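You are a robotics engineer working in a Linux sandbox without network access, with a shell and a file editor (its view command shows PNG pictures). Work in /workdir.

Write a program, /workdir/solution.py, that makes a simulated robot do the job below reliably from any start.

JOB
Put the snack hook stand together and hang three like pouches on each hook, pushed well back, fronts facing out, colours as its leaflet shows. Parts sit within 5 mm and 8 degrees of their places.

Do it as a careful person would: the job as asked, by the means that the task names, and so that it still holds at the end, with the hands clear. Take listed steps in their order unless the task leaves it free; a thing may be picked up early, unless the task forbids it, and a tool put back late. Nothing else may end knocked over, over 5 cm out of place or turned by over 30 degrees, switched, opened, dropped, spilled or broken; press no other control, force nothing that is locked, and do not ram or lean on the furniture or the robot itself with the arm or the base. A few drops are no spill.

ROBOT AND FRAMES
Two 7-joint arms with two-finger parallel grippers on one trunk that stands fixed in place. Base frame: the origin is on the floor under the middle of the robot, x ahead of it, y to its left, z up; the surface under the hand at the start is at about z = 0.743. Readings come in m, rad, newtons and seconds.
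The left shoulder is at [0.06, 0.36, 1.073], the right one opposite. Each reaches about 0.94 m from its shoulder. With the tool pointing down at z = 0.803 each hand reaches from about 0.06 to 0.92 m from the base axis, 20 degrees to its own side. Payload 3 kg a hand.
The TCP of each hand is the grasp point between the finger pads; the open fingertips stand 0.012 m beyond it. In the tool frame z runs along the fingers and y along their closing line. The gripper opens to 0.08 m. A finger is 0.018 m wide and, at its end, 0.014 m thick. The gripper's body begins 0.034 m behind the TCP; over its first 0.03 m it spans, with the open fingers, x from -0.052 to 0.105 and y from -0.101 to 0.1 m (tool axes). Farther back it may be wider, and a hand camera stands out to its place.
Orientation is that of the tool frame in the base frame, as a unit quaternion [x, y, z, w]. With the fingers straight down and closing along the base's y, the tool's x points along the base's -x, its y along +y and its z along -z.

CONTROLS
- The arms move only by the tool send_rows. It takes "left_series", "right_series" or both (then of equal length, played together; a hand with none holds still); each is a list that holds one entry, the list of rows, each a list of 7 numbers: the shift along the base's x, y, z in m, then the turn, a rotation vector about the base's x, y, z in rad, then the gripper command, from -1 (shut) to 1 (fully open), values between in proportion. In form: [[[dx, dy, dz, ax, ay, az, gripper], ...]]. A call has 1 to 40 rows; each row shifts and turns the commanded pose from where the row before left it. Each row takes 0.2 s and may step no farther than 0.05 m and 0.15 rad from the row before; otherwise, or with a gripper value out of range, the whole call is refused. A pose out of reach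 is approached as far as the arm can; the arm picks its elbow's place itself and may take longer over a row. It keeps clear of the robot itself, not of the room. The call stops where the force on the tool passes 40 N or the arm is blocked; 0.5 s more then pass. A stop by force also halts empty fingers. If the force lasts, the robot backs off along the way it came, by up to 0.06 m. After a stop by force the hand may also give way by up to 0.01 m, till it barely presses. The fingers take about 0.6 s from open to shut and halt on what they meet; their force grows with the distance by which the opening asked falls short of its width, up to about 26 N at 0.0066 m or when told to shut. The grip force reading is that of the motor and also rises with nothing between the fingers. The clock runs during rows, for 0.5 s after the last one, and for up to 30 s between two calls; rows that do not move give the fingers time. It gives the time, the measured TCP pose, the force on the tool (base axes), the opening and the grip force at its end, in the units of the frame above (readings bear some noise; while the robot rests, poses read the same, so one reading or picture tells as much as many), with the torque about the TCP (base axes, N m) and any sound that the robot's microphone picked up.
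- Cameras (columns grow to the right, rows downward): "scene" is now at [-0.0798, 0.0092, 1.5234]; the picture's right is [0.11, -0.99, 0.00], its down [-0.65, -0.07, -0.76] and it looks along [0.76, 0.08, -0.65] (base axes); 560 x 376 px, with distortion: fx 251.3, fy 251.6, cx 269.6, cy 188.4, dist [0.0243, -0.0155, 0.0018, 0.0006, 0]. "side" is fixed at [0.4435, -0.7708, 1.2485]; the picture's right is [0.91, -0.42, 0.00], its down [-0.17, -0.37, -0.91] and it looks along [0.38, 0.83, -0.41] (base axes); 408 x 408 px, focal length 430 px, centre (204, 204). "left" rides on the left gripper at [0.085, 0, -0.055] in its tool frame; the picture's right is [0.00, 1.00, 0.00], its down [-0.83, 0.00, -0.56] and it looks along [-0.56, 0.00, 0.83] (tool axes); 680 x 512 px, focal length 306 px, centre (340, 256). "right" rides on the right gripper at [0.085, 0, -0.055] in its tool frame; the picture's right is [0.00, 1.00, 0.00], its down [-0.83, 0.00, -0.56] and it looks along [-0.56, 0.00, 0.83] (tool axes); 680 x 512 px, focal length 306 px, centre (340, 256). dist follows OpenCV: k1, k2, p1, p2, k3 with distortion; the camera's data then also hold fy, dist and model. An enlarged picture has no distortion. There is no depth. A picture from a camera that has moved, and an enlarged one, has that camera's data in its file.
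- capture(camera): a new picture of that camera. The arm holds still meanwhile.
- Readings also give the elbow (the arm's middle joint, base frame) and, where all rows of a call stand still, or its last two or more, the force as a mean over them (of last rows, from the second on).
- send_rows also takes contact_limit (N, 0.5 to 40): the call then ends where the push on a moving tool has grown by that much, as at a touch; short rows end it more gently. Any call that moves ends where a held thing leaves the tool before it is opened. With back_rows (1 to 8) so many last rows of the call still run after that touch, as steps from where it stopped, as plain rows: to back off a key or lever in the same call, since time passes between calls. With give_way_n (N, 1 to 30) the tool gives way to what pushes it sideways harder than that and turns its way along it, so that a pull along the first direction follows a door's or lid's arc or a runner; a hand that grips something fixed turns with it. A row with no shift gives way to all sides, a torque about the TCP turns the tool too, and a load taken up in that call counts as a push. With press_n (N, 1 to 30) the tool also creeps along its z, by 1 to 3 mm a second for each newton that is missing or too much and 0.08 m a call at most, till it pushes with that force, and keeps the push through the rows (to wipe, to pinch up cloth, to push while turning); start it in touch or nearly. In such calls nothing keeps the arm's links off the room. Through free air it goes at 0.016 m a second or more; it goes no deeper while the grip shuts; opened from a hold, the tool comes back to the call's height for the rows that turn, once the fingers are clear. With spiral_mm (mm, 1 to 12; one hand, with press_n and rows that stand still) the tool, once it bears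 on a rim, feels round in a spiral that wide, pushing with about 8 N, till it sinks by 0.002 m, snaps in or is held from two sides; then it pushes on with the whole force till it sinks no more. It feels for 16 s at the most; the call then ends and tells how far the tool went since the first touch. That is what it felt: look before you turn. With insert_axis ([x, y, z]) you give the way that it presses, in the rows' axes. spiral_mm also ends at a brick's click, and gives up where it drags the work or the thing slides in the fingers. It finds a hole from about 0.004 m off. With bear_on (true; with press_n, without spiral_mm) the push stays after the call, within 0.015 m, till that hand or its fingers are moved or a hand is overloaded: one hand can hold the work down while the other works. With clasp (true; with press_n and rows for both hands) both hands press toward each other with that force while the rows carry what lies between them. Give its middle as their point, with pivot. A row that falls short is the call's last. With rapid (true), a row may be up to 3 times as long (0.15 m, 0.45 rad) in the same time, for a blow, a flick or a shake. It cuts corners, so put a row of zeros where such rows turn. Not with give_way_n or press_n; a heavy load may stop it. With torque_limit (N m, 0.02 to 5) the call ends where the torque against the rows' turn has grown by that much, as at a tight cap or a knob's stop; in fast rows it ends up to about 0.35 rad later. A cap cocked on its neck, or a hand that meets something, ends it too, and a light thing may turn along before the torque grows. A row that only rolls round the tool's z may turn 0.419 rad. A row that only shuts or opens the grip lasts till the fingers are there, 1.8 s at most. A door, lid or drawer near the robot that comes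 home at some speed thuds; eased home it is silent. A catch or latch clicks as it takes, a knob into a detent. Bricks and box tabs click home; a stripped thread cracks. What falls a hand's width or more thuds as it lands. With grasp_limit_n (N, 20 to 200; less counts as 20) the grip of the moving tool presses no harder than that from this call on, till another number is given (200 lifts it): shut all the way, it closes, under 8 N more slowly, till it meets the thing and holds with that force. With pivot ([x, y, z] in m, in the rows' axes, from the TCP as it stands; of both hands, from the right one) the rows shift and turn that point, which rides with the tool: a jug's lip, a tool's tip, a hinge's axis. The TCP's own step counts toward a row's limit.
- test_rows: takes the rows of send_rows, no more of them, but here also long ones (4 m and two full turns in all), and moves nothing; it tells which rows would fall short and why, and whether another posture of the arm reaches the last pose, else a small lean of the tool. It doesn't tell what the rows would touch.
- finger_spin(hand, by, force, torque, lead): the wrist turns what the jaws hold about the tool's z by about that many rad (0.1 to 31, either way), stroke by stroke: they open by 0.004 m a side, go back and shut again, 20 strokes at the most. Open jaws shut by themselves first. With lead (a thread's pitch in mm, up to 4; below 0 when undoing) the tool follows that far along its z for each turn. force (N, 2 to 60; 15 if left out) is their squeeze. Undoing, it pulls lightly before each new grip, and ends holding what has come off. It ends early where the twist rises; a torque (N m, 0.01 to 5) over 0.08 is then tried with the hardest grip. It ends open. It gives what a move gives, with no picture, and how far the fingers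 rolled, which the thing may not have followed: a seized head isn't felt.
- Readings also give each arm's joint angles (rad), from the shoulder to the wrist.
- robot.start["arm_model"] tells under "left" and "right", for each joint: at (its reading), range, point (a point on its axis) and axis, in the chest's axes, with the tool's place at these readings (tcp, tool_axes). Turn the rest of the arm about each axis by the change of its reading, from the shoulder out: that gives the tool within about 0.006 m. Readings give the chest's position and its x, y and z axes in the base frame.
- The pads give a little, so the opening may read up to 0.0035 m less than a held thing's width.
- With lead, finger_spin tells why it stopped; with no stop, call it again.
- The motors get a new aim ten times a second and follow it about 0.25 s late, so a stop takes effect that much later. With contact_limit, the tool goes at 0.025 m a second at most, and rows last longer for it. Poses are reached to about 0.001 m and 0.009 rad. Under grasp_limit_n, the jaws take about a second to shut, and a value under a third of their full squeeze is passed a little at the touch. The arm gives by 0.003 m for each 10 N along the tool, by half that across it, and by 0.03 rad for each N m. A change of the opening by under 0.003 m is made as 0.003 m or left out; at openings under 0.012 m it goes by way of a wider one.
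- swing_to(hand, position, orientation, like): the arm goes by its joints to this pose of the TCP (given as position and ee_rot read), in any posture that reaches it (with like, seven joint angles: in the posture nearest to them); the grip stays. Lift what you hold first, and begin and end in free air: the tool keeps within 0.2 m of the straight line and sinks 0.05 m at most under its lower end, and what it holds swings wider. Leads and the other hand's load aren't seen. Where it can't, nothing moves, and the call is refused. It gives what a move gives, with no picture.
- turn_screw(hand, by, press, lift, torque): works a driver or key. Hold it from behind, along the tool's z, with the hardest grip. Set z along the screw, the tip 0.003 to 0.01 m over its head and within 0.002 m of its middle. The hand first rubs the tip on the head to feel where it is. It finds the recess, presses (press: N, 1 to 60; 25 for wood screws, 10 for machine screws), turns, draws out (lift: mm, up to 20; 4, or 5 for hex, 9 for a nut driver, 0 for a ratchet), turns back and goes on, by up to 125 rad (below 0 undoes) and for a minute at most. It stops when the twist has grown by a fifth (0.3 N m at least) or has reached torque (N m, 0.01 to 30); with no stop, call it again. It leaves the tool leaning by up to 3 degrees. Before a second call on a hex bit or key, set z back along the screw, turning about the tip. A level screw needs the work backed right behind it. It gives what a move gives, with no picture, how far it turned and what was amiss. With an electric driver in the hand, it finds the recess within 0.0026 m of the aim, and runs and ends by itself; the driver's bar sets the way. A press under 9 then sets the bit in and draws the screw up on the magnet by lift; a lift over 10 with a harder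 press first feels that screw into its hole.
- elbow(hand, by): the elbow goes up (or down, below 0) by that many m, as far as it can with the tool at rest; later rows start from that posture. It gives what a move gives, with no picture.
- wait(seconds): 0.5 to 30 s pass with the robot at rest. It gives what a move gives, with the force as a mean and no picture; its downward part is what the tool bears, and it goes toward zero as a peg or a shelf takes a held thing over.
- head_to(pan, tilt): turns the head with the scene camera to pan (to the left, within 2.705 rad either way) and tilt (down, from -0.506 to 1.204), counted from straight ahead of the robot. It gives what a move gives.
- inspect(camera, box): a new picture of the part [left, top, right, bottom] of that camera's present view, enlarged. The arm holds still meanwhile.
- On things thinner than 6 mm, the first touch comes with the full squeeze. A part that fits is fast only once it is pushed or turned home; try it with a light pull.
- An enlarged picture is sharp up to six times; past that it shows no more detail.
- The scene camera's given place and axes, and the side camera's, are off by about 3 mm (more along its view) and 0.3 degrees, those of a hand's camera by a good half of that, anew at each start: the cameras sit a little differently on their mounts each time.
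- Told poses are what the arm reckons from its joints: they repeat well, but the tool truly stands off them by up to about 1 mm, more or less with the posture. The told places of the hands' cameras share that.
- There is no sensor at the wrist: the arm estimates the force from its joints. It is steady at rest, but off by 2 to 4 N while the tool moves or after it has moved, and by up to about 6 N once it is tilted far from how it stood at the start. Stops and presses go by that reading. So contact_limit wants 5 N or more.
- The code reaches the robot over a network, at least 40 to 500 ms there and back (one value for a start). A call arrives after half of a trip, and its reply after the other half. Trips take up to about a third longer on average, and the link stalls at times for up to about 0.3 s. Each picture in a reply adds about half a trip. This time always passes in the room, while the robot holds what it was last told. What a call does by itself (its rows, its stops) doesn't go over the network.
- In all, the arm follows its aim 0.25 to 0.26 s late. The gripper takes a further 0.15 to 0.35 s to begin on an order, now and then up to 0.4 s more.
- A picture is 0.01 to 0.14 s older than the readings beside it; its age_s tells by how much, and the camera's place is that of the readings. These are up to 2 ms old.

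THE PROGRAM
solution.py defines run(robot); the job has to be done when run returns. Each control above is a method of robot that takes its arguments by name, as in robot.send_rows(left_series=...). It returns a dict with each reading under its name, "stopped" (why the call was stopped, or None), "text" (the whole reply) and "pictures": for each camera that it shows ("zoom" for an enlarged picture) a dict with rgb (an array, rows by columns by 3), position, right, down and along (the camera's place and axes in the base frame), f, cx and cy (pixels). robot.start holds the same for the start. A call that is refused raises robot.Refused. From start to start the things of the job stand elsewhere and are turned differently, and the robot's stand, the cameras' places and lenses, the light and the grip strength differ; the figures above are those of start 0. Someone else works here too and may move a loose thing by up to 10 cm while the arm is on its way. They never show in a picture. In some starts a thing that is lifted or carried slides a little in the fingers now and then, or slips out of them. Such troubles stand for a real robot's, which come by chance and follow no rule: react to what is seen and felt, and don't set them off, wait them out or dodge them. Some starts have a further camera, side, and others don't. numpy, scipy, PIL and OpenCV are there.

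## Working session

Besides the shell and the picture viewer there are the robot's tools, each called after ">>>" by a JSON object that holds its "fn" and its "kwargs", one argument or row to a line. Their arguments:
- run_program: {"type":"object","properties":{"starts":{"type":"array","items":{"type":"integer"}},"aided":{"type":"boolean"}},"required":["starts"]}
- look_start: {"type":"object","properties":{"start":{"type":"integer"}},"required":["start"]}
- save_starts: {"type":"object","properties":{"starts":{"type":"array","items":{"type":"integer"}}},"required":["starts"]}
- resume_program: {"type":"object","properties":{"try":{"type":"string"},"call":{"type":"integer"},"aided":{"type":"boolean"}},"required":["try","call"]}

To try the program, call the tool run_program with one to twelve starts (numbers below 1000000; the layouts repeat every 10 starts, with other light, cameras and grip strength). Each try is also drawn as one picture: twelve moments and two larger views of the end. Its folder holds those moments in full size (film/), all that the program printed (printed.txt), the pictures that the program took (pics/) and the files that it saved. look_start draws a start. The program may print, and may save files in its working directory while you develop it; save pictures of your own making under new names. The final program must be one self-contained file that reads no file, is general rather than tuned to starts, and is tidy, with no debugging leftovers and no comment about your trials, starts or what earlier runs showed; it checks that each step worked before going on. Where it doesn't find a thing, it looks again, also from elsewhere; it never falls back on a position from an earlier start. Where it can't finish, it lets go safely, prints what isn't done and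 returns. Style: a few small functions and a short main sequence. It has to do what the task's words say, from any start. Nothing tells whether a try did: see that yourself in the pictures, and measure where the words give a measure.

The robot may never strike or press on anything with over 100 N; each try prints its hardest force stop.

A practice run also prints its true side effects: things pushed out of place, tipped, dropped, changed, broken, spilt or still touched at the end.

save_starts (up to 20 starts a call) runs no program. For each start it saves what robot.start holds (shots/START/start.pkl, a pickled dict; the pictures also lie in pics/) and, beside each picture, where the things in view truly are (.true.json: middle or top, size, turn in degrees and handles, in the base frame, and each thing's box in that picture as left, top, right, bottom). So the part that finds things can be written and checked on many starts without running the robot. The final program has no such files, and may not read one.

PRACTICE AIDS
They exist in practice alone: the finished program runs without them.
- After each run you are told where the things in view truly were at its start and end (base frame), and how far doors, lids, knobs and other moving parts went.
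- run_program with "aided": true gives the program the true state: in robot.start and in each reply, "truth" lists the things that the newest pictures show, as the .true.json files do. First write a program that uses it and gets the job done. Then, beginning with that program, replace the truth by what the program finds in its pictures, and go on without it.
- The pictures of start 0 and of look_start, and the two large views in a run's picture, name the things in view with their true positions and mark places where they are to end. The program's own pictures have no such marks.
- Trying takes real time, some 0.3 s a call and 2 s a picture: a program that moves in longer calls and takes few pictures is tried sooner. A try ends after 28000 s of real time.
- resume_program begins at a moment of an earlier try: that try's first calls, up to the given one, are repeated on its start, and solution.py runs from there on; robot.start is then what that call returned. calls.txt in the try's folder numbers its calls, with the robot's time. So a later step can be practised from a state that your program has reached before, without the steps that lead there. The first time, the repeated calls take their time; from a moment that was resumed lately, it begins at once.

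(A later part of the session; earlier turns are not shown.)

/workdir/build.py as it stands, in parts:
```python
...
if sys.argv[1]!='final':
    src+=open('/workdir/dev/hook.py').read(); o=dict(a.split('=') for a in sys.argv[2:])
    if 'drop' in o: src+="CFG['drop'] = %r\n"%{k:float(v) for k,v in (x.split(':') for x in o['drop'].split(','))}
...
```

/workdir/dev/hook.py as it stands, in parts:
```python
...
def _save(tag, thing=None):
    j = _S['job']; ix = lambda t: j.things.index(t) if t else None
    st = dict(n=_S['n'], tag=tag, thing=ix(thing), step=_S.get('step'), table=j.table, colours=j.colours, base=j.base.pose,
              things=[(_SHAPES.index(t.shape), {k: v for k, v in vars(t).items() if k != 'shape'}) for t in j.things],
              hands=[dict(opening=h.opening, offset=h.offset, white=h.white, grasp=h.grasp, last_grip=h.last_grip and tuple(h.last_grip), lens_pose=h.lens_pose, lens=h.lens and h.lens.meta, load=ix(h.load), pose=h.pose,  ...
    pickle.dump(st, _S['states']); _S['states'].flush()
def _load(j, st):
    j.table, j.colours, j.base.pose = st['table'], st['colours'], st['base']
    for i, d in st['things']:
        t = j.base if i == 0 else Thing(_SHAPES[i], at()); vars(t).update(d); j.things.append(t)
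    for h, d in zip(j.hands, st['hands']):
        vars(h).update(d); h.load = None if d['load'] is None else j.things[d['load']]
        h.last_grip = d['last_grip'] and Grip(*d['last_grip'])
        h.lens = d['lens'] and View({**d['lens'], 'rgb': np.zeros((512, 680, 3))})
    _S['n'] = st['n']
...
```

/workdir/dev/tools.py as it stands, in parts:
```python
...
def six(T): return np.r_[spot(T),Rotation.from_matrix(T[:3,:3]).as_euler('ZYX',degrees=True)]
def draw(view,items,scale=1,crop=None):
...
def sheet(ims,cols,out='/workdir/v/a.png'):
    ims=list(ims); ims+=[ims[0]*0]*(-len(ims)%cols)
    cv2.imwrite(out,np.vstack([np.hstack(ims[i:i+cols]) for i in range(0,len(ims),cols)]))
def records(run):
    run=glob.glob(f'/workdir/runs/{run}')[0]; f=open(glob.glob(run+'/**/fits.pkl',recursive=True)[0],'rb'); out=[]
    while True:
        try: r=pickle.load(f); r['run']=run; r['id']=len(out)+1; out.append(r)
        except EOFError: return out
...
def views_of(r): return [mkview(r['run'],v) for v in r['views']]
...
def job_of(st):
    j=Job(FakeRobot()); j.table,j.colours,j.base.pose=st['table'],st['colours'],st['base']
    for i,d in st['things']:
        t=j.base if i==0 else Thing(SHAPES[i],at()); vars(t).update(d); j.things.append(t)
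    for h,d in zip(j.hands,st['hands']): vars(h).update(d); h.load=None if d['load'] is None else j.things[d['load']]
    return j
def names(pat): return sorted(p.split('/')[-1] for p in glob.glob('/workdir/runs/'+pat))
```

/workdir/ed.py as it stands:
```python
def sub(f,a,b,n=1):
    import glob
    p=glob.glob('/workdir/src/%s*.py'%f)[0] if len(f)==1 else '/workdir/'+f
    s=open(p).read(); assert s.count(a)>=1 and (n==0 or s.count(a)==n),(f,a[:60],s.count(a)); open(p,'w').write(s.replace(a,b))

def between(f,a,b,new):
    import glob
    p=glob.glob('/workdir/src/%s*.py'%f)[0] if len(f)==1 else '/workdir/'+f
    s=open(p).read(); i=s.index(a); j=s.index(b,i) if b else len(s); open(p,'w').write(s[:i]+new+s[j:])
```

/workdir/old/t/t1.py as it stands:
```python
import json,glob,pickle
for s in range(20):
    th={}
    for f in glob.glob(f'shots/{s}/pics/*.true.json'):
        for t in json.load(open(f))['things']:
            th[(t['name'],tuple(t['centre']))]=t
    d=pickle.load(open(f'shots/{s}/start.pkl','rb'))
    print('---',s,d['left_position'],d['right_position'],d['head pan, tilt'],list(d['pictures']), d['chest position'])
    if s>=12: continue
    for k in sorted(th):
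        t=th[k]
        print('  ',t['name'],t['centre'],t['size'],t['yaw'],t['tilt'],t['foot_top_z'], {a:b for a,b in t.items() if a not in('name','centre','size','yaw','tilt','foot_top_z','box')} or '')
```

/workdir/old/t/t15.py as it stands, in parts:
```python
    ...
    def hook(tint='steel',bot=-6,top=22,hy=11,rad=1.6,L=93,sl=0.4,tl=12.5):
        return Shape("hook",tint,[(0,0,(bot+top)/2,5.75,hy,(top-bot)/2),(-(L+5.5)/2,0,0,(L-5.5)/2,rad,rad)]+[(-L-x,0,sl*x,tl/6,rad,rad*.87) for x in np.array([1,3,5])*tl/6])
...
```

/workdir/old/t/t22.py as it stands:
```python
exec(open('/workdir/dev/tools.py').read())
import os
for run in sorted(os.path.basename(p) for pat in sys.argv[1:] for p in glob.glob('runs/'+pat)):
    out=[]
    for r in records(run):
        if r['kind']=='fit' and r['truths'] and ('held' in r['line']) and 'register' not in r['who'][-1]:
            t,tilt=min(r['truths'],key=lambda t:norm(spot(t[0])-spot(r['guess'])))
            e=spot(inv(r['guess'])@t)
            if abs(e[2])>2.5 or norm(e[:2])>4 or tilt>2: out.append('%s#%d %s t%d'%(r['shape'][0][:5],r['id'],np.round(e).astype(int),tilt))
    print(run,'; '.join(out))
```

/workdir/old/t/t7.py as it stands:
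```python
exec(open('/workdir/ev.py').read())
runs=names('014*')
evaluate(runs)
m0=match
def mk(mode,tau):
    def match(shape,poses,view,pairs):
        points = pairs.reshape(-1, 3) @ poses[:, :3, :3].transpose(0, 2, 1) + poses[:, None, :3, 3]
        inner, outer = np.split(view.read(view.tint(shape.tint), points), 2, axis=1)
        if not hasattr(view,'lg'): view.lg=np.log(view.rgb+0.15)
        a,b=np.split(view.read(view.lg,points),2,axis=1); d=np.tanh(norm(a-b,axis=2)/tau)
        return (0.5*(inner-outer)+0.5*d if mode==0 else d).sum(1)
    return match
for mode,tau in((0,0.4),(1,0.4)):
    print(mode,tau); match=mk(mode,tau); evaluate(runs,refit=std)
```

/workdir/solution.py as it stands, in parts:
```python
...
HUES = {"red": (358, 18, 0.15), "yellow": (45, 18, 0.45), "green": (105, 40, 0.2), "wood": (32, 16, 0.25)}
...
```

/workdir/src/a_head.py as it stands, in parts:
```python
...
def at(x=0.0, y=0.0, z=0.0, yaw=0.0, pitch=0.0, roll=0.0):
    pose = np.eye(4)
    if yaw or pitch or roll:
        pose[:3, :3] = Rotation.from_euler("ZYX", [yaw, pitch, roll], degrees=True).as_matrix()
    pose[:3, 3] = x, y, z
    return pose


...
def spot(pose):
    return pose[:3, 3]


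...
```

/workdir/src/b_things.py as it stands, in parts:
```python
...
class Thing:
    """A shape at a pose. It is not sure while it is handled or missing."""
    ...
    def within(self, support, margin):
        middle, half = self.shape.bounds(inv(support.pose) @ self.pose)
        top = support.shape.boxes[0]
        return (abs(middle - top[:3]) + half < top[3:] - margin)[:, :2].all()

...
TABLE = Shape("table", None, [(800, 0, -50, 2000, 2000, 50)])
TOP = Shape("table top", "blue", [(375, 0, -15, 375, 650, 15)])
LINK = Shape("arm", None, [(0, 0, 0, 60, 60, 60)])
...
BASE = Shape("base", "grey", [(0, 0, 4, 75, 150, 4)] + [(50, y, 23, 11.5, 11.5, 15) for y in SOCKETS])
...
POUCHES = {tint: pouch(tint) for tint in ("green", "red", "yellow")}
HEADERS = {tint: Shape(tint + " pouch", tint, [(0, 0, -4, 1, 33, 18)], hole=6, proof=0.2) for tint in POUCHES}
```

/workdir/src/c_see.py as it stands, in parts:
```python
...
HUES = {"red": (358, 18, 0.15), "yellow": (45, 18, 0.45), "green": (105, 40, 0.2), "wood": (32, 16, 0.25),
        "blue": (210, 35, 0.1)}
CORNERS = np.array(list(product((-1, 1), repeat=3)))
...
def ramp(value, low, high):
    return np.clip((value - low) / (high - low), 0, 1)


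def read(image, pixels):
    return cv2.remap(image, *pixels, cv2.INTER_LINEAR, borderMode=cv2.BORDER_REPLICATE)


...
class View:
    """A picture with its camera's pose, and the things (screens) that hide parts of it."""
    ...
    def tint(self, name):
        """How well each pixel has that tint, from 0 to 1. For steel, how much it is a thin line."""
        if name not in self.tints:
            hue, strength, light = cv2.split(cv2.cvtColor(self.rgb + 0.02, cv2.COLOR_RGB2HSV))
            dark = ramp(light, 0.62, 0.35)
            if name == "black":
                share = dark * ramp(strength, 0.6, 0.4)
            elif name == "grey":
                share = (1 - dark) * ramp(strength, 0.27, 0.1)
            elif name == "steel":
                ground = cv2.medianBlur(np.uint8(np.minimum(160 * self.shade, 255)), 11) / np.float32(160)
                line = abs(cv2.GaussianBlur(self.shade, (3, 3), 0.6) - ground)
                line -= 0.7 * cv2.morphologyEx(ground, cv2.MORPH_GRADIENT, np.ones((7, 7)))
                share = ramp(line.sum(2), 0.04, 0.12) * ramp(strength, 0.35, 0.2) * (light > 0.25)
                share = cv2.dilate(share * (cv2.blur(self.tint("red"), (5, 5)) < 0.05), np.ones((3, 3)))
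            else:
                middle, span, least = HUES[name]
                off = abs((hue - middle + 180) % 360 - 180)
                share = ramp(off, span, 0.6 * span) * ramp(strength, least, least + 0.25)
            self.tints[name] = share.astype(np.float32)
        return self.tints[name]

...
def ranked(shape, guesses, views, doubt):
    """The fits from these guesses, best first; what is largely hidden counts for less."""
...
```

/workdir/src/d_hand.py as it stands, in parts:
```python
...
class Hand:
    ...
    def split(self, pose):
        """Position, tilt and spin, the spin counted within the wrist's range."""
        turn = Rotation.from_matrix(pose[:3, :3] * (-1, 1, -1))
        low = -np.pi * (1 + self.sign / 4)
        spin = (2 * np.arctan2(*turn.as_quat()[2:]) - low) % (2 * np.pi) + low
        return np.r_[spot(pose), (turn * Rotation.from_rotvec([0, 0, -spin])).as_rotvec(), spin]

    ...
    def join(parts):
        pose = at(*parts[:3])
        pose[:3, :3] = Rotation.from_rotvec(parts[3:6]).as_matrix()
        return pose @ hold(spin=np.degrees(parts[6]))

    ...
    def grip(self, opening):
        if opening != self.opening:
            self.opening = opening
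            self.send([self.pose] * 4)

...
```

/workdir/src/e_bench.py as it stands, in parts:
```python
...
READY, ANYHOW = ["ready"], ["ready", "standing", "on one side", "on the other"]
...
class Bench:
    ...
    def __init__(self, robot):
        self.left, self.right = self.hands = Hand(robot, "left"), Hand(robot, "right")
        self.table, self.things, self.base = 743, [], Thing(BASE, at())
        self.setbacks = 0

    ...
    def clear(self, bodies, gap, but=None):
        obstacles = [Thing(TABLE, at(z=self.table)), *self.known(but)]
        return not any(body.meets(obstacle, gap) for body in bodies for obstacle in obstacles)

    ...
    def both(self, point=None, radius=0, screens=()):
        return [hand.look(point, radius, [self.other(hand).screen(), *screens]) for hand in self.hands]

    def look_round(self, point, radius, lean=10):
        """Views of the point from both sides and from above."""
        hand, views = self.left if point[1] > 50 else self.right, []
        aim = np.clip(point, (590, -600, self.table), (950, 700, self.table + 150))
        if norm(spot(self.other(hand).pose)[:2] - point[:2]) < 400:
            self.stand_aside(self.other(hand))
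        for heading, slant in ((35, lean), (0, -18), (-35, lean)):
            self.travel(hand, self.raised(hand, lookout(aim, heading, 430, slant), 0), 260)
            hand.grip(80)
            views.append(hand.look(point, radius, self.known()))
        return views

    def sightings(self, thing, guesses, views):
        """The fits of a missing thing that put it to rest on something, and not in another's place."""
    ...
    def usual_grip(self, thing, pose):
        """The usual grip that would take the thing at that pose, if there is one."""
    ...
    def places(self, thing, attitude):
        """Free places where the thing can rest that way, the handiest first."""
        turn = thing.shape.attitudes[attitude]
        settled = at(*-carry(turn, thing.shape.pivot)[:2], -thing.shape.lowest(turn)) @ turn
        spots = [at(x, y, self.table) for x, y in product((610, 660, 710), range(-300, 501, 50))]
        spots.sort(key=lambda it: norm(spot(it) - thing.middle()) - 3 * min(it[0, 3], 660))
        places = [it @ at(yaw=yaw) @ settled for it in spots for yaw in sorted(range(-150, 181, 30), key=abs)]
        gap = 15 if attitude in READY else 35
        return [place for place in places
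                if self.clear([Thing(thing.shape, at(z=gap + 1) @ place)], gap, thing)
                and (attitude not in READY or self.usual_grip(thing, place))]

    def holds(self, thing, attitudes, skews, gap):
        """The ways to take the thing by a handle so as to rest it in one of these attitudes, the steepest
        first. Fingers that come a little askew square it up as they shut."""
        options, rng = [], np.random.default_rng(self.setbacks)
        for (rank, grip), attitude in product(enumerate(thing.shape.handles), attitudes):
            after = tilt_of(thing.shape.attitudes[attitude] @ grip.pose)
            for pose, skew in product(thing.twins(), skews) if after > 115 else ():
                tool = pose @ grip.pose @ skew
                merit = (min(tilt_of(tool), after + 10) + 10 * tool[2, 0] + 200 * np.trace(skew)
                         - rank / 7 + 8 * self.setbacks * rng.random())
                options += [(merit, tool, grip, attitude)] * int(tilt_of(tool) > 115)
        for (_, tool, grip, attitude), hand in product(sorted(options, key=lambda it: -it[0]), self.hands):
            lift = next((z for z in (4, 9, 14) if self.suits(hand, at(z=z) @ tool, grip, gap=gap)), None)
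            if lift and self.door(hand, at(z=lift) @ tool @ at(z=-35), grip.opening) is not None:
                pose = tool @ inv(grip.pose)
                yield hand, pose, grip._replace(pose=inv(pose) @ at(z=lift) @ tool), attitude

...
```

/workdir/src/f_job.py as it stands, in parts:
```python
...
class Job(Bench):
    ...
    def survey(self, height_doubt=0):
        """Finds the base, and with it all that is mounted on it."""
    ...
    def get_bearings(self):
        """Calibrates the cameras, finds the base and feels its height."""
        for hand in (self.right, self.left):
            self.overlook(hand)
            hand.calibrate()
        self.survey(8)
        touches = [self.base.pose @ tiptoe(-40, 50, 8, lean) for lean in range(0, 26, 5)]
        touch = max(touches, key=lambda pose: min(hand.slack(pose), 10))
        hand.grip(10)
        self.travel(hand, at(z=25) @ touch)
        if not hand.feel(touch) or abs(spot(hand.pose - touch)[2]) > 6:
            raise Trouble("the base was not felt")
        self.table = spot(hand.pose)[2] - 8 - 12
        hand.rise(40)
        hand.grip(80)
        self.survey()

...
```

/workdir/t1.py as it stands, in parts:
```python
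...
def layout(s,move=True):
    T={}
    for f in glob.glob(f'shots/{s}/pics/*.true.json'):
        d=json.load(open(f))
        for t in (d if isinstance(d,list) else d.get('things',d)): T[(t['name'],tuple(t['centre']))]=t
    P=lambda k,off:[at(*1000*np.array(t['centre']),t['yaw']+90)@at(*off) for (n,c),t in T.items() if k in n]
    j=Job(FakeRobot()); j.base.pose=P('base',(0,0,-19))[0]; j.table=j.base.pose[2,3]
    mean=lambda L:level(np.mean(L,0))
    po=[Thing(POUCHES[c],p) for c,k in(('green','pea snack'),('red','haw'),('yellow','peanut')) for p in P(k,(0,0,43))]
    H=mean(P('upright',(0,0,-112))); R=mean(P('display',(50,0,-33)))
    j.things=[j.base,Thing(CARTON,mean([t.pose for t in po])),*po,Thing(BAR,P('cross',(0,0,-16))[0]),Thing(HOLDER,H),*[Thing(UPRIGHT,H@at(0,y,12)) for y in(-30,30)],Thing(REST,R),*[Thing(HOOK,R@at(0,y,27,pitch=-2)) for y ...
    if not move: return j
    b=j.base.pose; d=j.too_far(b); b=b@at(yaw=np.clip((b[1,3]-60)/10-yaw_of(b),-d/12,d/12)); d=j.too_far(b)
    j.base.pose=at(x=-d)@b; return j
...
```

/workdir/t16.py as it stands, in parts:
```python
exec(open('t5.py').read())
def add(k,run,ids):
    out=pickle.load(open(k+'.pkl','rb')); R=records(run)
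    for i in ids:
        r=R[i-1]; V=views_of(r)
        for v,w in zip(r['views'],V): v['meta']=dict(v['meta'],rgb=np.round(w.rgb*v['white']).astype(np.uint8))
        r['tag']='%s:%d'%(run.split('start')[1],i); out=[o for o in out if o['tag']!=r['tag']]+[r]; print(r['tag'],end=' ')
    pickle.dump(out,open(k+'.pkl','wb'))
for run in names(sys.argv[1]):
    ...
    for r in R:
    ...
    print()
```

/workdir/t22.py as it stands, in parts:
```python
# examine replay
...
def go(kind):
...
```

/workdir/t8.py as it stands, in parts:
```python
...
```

```bash
cd /workdir && cat > t27.py <<'EOF'
exec(open('/workdir/dev/tools.py').read())
ims=[];out=[]
for run in names('0[23]*'):
    if run<'029': continue
    r=[r for r in records(run) if r['kind']=='fit' and r['shape'][0]=='base'][1]; o=run[-2:][::-1]
    for least in (.1,.2):
        HUES['blue']=(210,35,least); V=views_of(r)
        (p,s),*_=ranked(TOP,[at(x,60,r['table']) for x in (460,510,560)],V,(20,40,0,0,0,4)); o+=' %s %.2f'%(six(p)[[0,1,3]].round(),s)
    out.append(o)
    if run[-2:] in('67','65','52','50'): ims+=[cv2.resize(draw(v,[(TOP,p,(0,255,0))],1),(340,256),interpolation=cv2.INTER_AREA) for v in V]+[cv2.resize(np.dstack([np.uint8(255*v.tint('blue'))]*3),(340,256)) for v in V]
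print('\n'.join(sorted(out))); sheet(ims,4)
EOF
python t27.py
```

```text
05 [507. 125.   6.] 0.24 [439. 119.   6.] 0.09
06 [509. 115.   6.] 0.28 [509. 116.   6.] 0.12
07 [508. 114.   6.] 0.32 [508. 116.   6.] 0.15
14 [528.  46.   0.] 0.28 [529.  47.   0.] 0.12
15 [527.  48.   0.] 0.30 [527.  49.   0.] 0.16
15 [527.  48.   0.] 0.30 [528.  49.   0.] 0.17
17 [527.  45.   0.] 0.28 [528.  46.   0.] 0.12
25 [517.  25.  -2.] 0.32 [517.  26.  -2.] 0.14
26 [519.  20.  -2.] 0.32 [519.  20.  -2.] 0.14
34 [519. 119.   6.] 0.30 [520. 121.   6.] 0.14
35 [519. 122.   6.] 0.26 [519. 125.   6.] 0.12
37 [519. 119.   6.] 0.28 [519. 122.   6.] 0.15
43 [508. 116.   6.] 0.28 [508. 117.   6.] 0.09
45 [509. 120.   5.] 0.27 [510. 122.   5.] 0.10
55 [505.  91.   6.] 0.25 [449.  88.   5.] 0.12
56 [505.  96.   6.] 0.24 [448.  92.   5.] 0.10
65 [554.  67.  -4.] 0.27 [555.  69.  -4.] 0.11
65 [554.  75.  -4.] 0.23 [554.  77.  -4.] 0.10
67 [554.  65.  -4.] 0.25 [555.  69.  -4.] 0.09
75 [509.  54.   2.] 0.26 [510.  55.   2.] 0.09
76 [510.  52.   3.] 0.21 [442.  50.   2.] 0.07
84 [516.  10.  -3.] 0.28 [519.   9.  -2.] 0.11
85 [516.   7.  -3.] 0.28 [517.   8.  -3.] 0.10
85 [517.   7.  -3.] 0.28 [518.   8.  -3.] 0.10
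95 [518.  18.  -3.] 0.28 [519.  19.  -3.] 0.11
```

View /workdir/v/a.png

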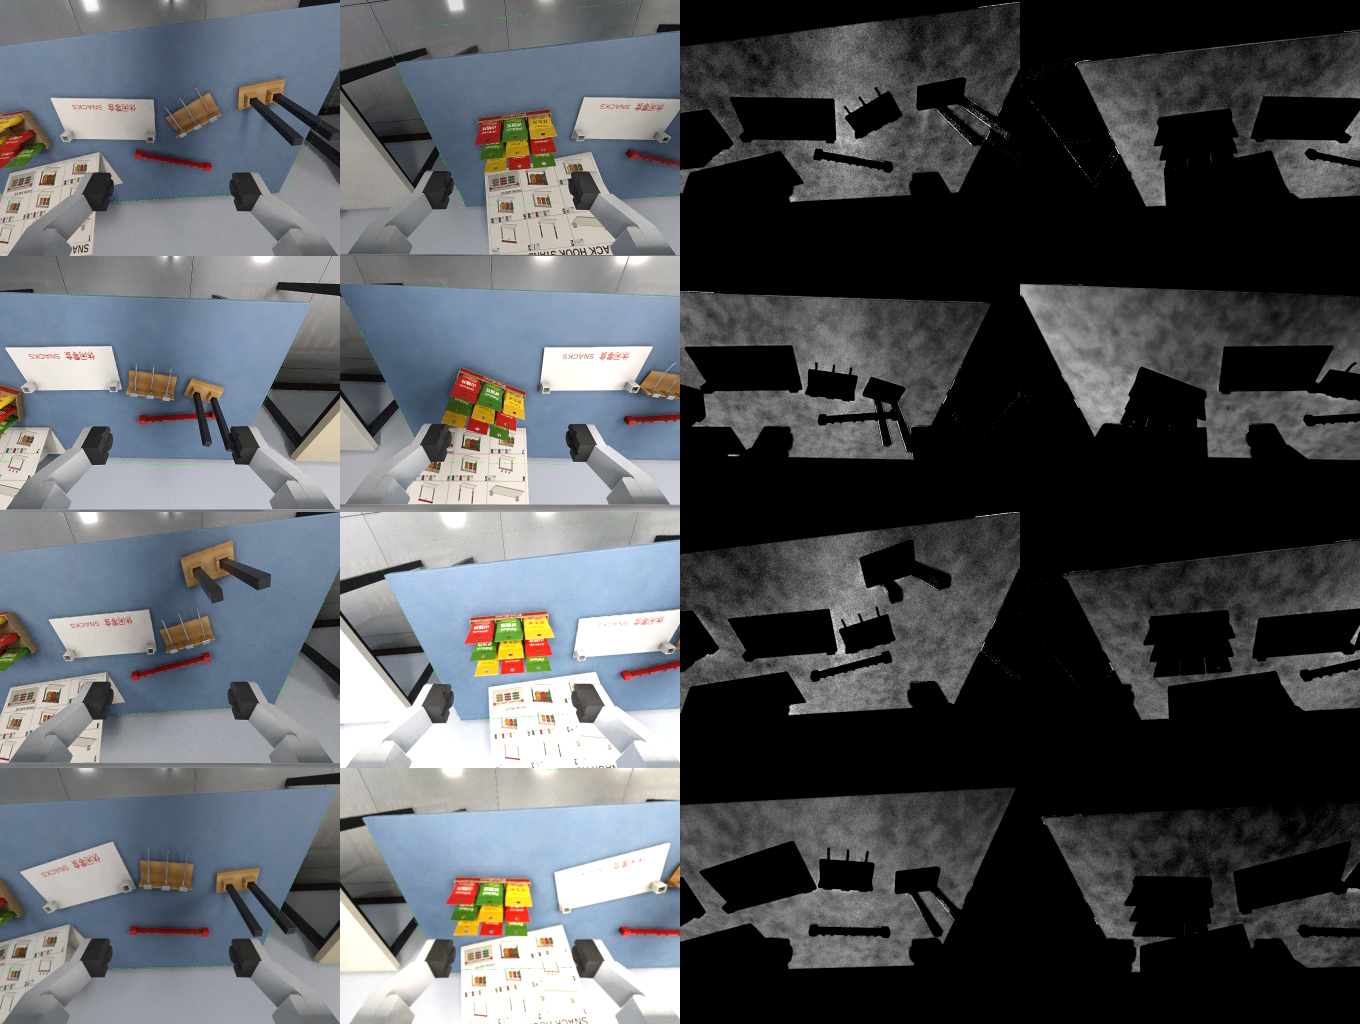

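```bash
cd /workdir && cat > e1.py <<'EOF'
from ed import *
sub('b','[(375, 0, -15, 375, 650, 15)])','[(350, 0, -15, 350, 650, 15)], proof=0.2)')
sub('c','(210, 35, 0.1)','(210, 35, 0.08)')
sub('e','''        self.table, self.things, self.base = 743, [], Thing(BASE, at())
        self.setbacks = 0''','''        self.table, self.top, self.base = 743, None, Thing(BASE, at())
        self.things, self.setbacks = [], 0''')
between('e','''        spots = [at(x, y, self.table) for''','''    def holds(''','''        spots = [at(x, y, self.table) for x, y in product(range(580, 790, 40), range(-450, 601, 75))]
        spots.sort(key=lambda it: norm(spot(it) - thing.middle()) - 3 * min(it[0, 3], 660))
        gap, places = 15 if attitude in READY else 35, []
        for middle, support, margin in [(it, self.top, 30) for it in spots] + [(self.base.pose @ at(-45, 0, 8), self.base, 0)]:
            for yaw in sorted(range(-150, 181, 30), key=abs):
                place = middle @ at(yaw=yaw) @ settled
                there = Thing(thing.shape, at(z=gap + 1) @ place)
                if (there.within(support, margin) and self.clear([there], gap, thing)
                        and (attitude not in READY or self.usual_grip(thing, place))):
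                    places.append(place)
        return places

''')
sub('f','''        hand.grip(80)
        self.survey()
''','''        hand.grip(80)
        self.survey()
        guesses = [at(x, spot(self.base.pose)[1], self.table) for x in range(400, 601, 50)]
        self.top = Thing(TOP, ranked(TOP, guesses, self.both(), (20, 50, 0, 0, 0, 4))[0][0])
''')
sub('f','''"""Calibrates the cameras, finds the base and feels its height."""''','''"""Calibrates the cameras, finds the base, feels its height and finds the table's edges."""''')
sub('b',', proof=0.2)\nLINK',')\nLINK')
sub('dev/hook.py',"table=j.table, colours","table=j.table, top=j.top and j.top.pose, colours")
sub('dev/hook.py',"st['table'], st['colours'], st['base']\n","st['table'], st['colours'], st['base']; j.top = Thing(TOP, st.get('top', at(530, 70, j.table)))\n")
sub('dev/tools.py',"st['table'],st['colours'],st['base']\n","st['table'],st['colours'],st['base']; j.top=Thing(TOP,st.get('top',at(530,70,j.table)))\n")
sub('t1.py',"    mean=lambda","    x,y,a=[(508,115,6),(527,48,0),(518,22,-2),(519,120,6),(508,118,6),(505,93,6),(554,68,-4),(510,53,2),(516,8,-3),(518,18,-3)][s%10]; j.top=Thing(TOP,at(x,y,j.table,a))\n    mean=lambda")
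sub('t27.py',"for least in (.1,.2)","for least in (.08,)")
sub('t27.py',"[at(x,60,r['table']) for x in (460,510,560)],V,(20,40,","[at(x,r['pose'][1,3],r['table']) for x in range(400,601,50)],V,(20,50,")
EOF
python e1.py; python t27.py | tr '\n' '|'; python t1.py; (timeout 400 python t13.py 40 pouch > /tmp/p.txt 2>&1 & timeout 400 python t13.py 20 hook bar upright > /tmp/o.txt 2>&1; wait; cat /tmp/p.txt /tmp/o.txt)
```

```text
05 [507. 125.   6.] 0.26|06 [509. 114.   6.] 0.39|07 [508. 114.   6.] 0.39|14 [528.  46.   0.] 0.40|15 [527.  48.   0.] 0.39|15 [527.  48.   0.] 0.39|17 [527.  45.   0.] 0.39|25 [517.  24.  -2.] 0.43|26 [518.  20.  -2.] 0.46|34 [518. 118.   6.] 0.37|35 [519. 121.   6.] 0.36|37 [518. 119.   6.] 0.39|43 [507. 116.   6.] 0.37|45 [509. 120.   5.] 0.35|55 [505.  92.   6.] 0.39|56 [504.  96.   6.] 0.37|65 [553.  75.  -4.] 0.26|65 [554.  67.  -4.] 0.37|67 [554.  65.  -4.] 0.34|75 [509.  54.   2.] 0.36|76 [510.  52.   3.] 0.27|84 [515.  10.  -3.] 0.39|85 [516.   8.  -3.] 0.37|85 [517.   7.  -3.] 0.36|95 [518.  18.  -3.] 0.39|0 [721. 129.   1.] upr 0 0 bar X left 34.6 27 [ 0.  0. 46.] [740. 525. 743. -60.] 0s hooks [0, 0, 0] pouches 0 0 0 0 0 0 0 0 1
1 [728.  34.  -3.] upr 0 0 bar X left 34.6 27 [-0. -0. 46.] [620. 375. 732.   0.] 0s hooks [0, 0, 0] pouches 0 0 0 0 0 0 0 0 0
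2 [719.  16.   1.] upr 0 0 bar X left 34.6 27 [ 0.  0. 46.] [660. 375. 730. -30.] 0s hooks [0, 0, 0] pouches 0 0 1 0 0 0 0 0 0
3 [715. 141.   8.] upr 0 0 bar X left 34.6 45 [-0.  0. 46.] [780. 375. 737.  30.] 0s hooks [0, 0, 0] pouches 0 0 0 0 0 0 0 0 0
4 [718. 138.   8.] upr 0 0 bar X left 34.6 0 [ 0.  0. 46.] [580. 525. 738.   0.] 0s hooks [0, 0, 0] pouches 0 0 0 0 0 0 0 0 0
5 [721. 128.   7.] upr 0 0 bar X left 34.6 9 [-0. -0. 46.] [780. 600. 737.  30.] 0s hooks [0, 0, 0] pouches 0 0 0 0 0 0 0 0 0
6 [727.  27.  -3.] upr 0 0 bar X left 34.6 18 [ 0.  0. 46.] [620. 225. 732.   0.] 0s hooks [0, 0, 0] pouches 0 0 2 0 0 0 0 0 0
7 [713.  61.  17.] upr 0 0 bar X left 34.6 27 [ 0.  0. 46.] [580. 450. 731.   0.] 0s hooks [0, 0, 0] pouches 0 0 0 0 0 0 0 0 0
8 [703. -21.  -0.] upr 0 0 bar X left 34.6 0 [ 0.  0. 41.] [780. 375. 744. 180.] 0s hooks [0, 0, 0] pouches 0 0 0 0 0 0 0 0 1
9 [711.   2.  -6.] upr 0 0 bar X left 34.6 18 [ 0.  0. 46.] [780. 600. 736.  90.] 0s hooks [0, 0, 0] pouches 0 0 2 0 0 0 0 0 0
<sys>:0: UserWarning: Gimbal lock detected. Setting third angle to zero since it is not possible to uniquely determine all angles.
 fail 21  [] [27. 81. 18.] [-4. 90.  0.]
pouch {'66 66': 24, '66': 14, '66 66 66': 1, 'FAIL': 1} time [3. 4. 5.]
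hook {'11 11': 6, '11': 12, '2': 1, '': 1} time [1. 4. 7.]
bar {'23': 3, '': 2, '34': 6, '23 23': 6, '34 23': 3} time [ 2.  7. 13.]
upright {'16 16': 5, '16': 15} time [2. 4. 9.]
```

```bash
cd /workdir && python t16.py 033_start73 upright; python t16.py '032*' upright; cat > t28.py <<'EOF'
exec(open('t22.py').read())
t0=View.tint
def tint(self,name):
    if name=='black' and name not in self.tints:
        hue, strength, light = cv2.split(cv2.cvtColor(self.rgb + 0.02, cv2.COLOR_RGB2HSV))
        self.tints[name]=np.float32(eval(sys.argv[1]))
    return t0(self,name)
View.tint=tint
for r,sh,V,p,s in go('upright'): print(*s.split()[:1],*s.split()[3:4],'r%d'%np.degrees(np.arcsin(abs(p[2,:2]).min())),end=' | ')
print()
EOF
timeout 500 python t28.py 'ramp(light,.62,.35)*ramp(strength,.6,.4)' > /tmp/o.txt & timeout 500 python t28.py 'ramp(light,.62,.35)*ramp(strength*light,.13,.06)'; wait; cat /tmp/o.txt
```

```text
track 73:40 73:49 exam 73:41 73:44 73:50 
track 60:38 60:44 60:70 exam 60:39 60:45 60:48 60:71 60:74 
track 62:21 62:56 exam 62:22 62:25 62:28 62:57 
track 65:26 65:32 65:39 65:40 exam 65:27 65:33 65:36 65:41 
track 67:23 67:49 exam 67:24 67:50 
51:33 0.58:1/25 r20 | 73:41 0.56:1/0 r3 | 73:44 0.61:1/0 r3 | 73:50 0.67:1/0 r0 | 60:39 0.64:3/0 r32 | 60:45 0.64:2/0 r4 | 60:48 0.72:2/179 r0 | 60:71 0.69:2/16 r3 | 60:74 0.69:2/0 r0 | 62:22 0.71:2/0 r2 | 62:25 0.79:2/0 r1 | 62:28 0.74:-- r0 | 62:57 0.81:1/0 r0 | 65:27 0.22:5/1 r10 | 65:33 0.39:6/0 r9 | 65:36 0.31:4/0 r10 | 65:41 0.34:3/1 r6 | 67:24 0.42:2/0 r0 | 67:50 0.73:3/0 r0 | 
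51:33 0.42:7/0 r13 | 73:41 0.46:0/0 r3 | 73:44 0.36:4/0 r31 | 73:50 0.38:0/0 r2 | 60:39 0.64:3/0 r32 | 60:45 0.64:2/0 r4 | 60:48 0.72:2/179 r0 | 60:71 0.60:1/16 r7 | 60:74 0.70:2/0 r0 | 62:22 0.64:2/0 r3 | 62:25 0.71:1/0 r0 | 62:28 0.75:-- r0 | 62:57 0.83:1/0 r0 | 65:27 0.33:90/47 r3 | 65:33 0.25:42/39 r8 | 65:36 0.27:93/47 r0 | 65:41 0.37:6/2 r31 | 67:24 0.44:2/0 r0 | 67:50 0.68:3/0 r0 | 
```

```bash
cd /workdir && python - <<'EOF'
from ed import *
sub('c','share = dark * ramp(strength, 0.6, 0.4)','share = dark * ramp(strength * light, 0.13, 0.06)')
EOF
cat > t29.py <<'EOF'
exec(open('t22.py').read())
ims=[]
for r,sh,V,p,s in go(sys.argv[1]):
    print(s)
    for v in V: ims.append(cv2.resize(draw(v,[(sh,p,(0,255,0))]),(400,300),interpolation=cv2.INTER_AREA))
    for v in V: ims.append(cv2.resize(np.dstack([np.uint8(255*v.tint(sh.tint))]*3),(400,300),interpolation=cv2.INTER_AREA))
sheet(ims,3)
EOF
python t7.py black '029*' '03[23]*' > /tmp/o.txt & python t29.py '65:27 67:24'; wait; cat /tmp/o.txt
```

```text
65:27 upr False 0.22:5/1 0.22:5/0 0.22:5/0 0.21:6/0 true tilt 90
67:24 upr True 0.42:2/0 0.42:2/0 0.41:2/0 0.40:2/0 true tilt 0
time per fit 0.06340622408636686
('finger pad', 'calibrate', (2.5, 2, 2.5, 0, 0, 0)) 24 old [0.39 0.62 0.75 0.79] new [0.39 0.61 0.75 0.79] 65:1
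    med [nan nan nan nan nan nan] p90 [nan nan nan nan nan nan]
    med [nan nan nan nan nan nan] p90 [nan nan nan nan nan nan]
('upright', 'find_parts', (1.5, 2, 0, 0, 0, 1)) 26 old [0.01 0.02 0.03 0.85] new [0.01 0.01 0.01 0.72] 73:14
    med [ 0.32  0.73  0.55 -0.31  0.    0.  ] p90 [26.35 82.05  1.15  6.15  0.    0.  ]
    med [ 1.29  1.16  0.55 -0.16  0.    0.  ] p90 [26.32 82.56  1.15  6.44  0.    0.  ]
('upright', 'pick', (2.5, 2.5, 0.5, 0, 0, 2)) 25 old [0.75 0.84 0.86 0.92] new [0.76 0.77 0.79 0.87] 67:27
    med [-2.93 -0.06  0.01  0.02  0.    0.  ] p90 [1.61 1.44 1.64 1.23 0.   0.  ]
    med [-1.32 -0.07 -0.36  0.33  0.    0.  ] p90 [3.19 1.34 1.64 1.43 0.   0.  ]
('upright', 'seat', (3, 2, 3, 0.3, 1.5, 0)) 22 old [0.83 0.84 0.85 0.92] new [0.75 0.8  0.82 0.9 ] 76:39
    med [ 0.04  0.01  0.38  0.   -0.14 -0.03] p90 [3.11 2.13 3.63 0.49 0.59 0.34]
    med [ 0.69  0.05  0.37  0.   -0.03  0.  ] p90 [2.76 2.13 3.69 0.49 0.81 0.37]
('upright', 'seat', (2, 2, 2, 1, 3, 1)) 19 old [0.68 0.69 0.69 0.8 ] new [0.61 0.64 0.65 0.77] 41:40
    med [ 0.76 -0.03  1.29  0.01 -0.04 -0.09] p90 [2.86 2.05 4.59 1.22 1.12 0.19]
    med [ 0.82 -0.06  0.01  0.03 -0.03 -0.06] p90 [3.34 2.11 3.94 1.8  0.99 0.21]
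('pair of uprights', 'register', (2, 2, 1, 0, 0, 0.3)) 29 old [-0.01 -0.   -0.    0.27] new [0.   0.   0.   0.24] 60:100
    med [nan nan nan nan nan nan] p90 [nan nan nan nan nan nan]
    med [nan nan nan nan nan nan] p90 [nan nan nan nan nan nan]/workdir/t7.py:22: RuntimeWarning: All-NaN slice encountered
  for i in (2,3): E=np.array([l[i] for l in L]); print('    med',np.nanmedian(E,0),'p90',np.nanpercentile(abs(E-np.nanmedian(E,0)),90,axis=0))
numpy/lib/_nanfunctions_impl.py:1617: RuntimeWarning: All-NaN slice encountered
  return fnb._ureduce(a,
```

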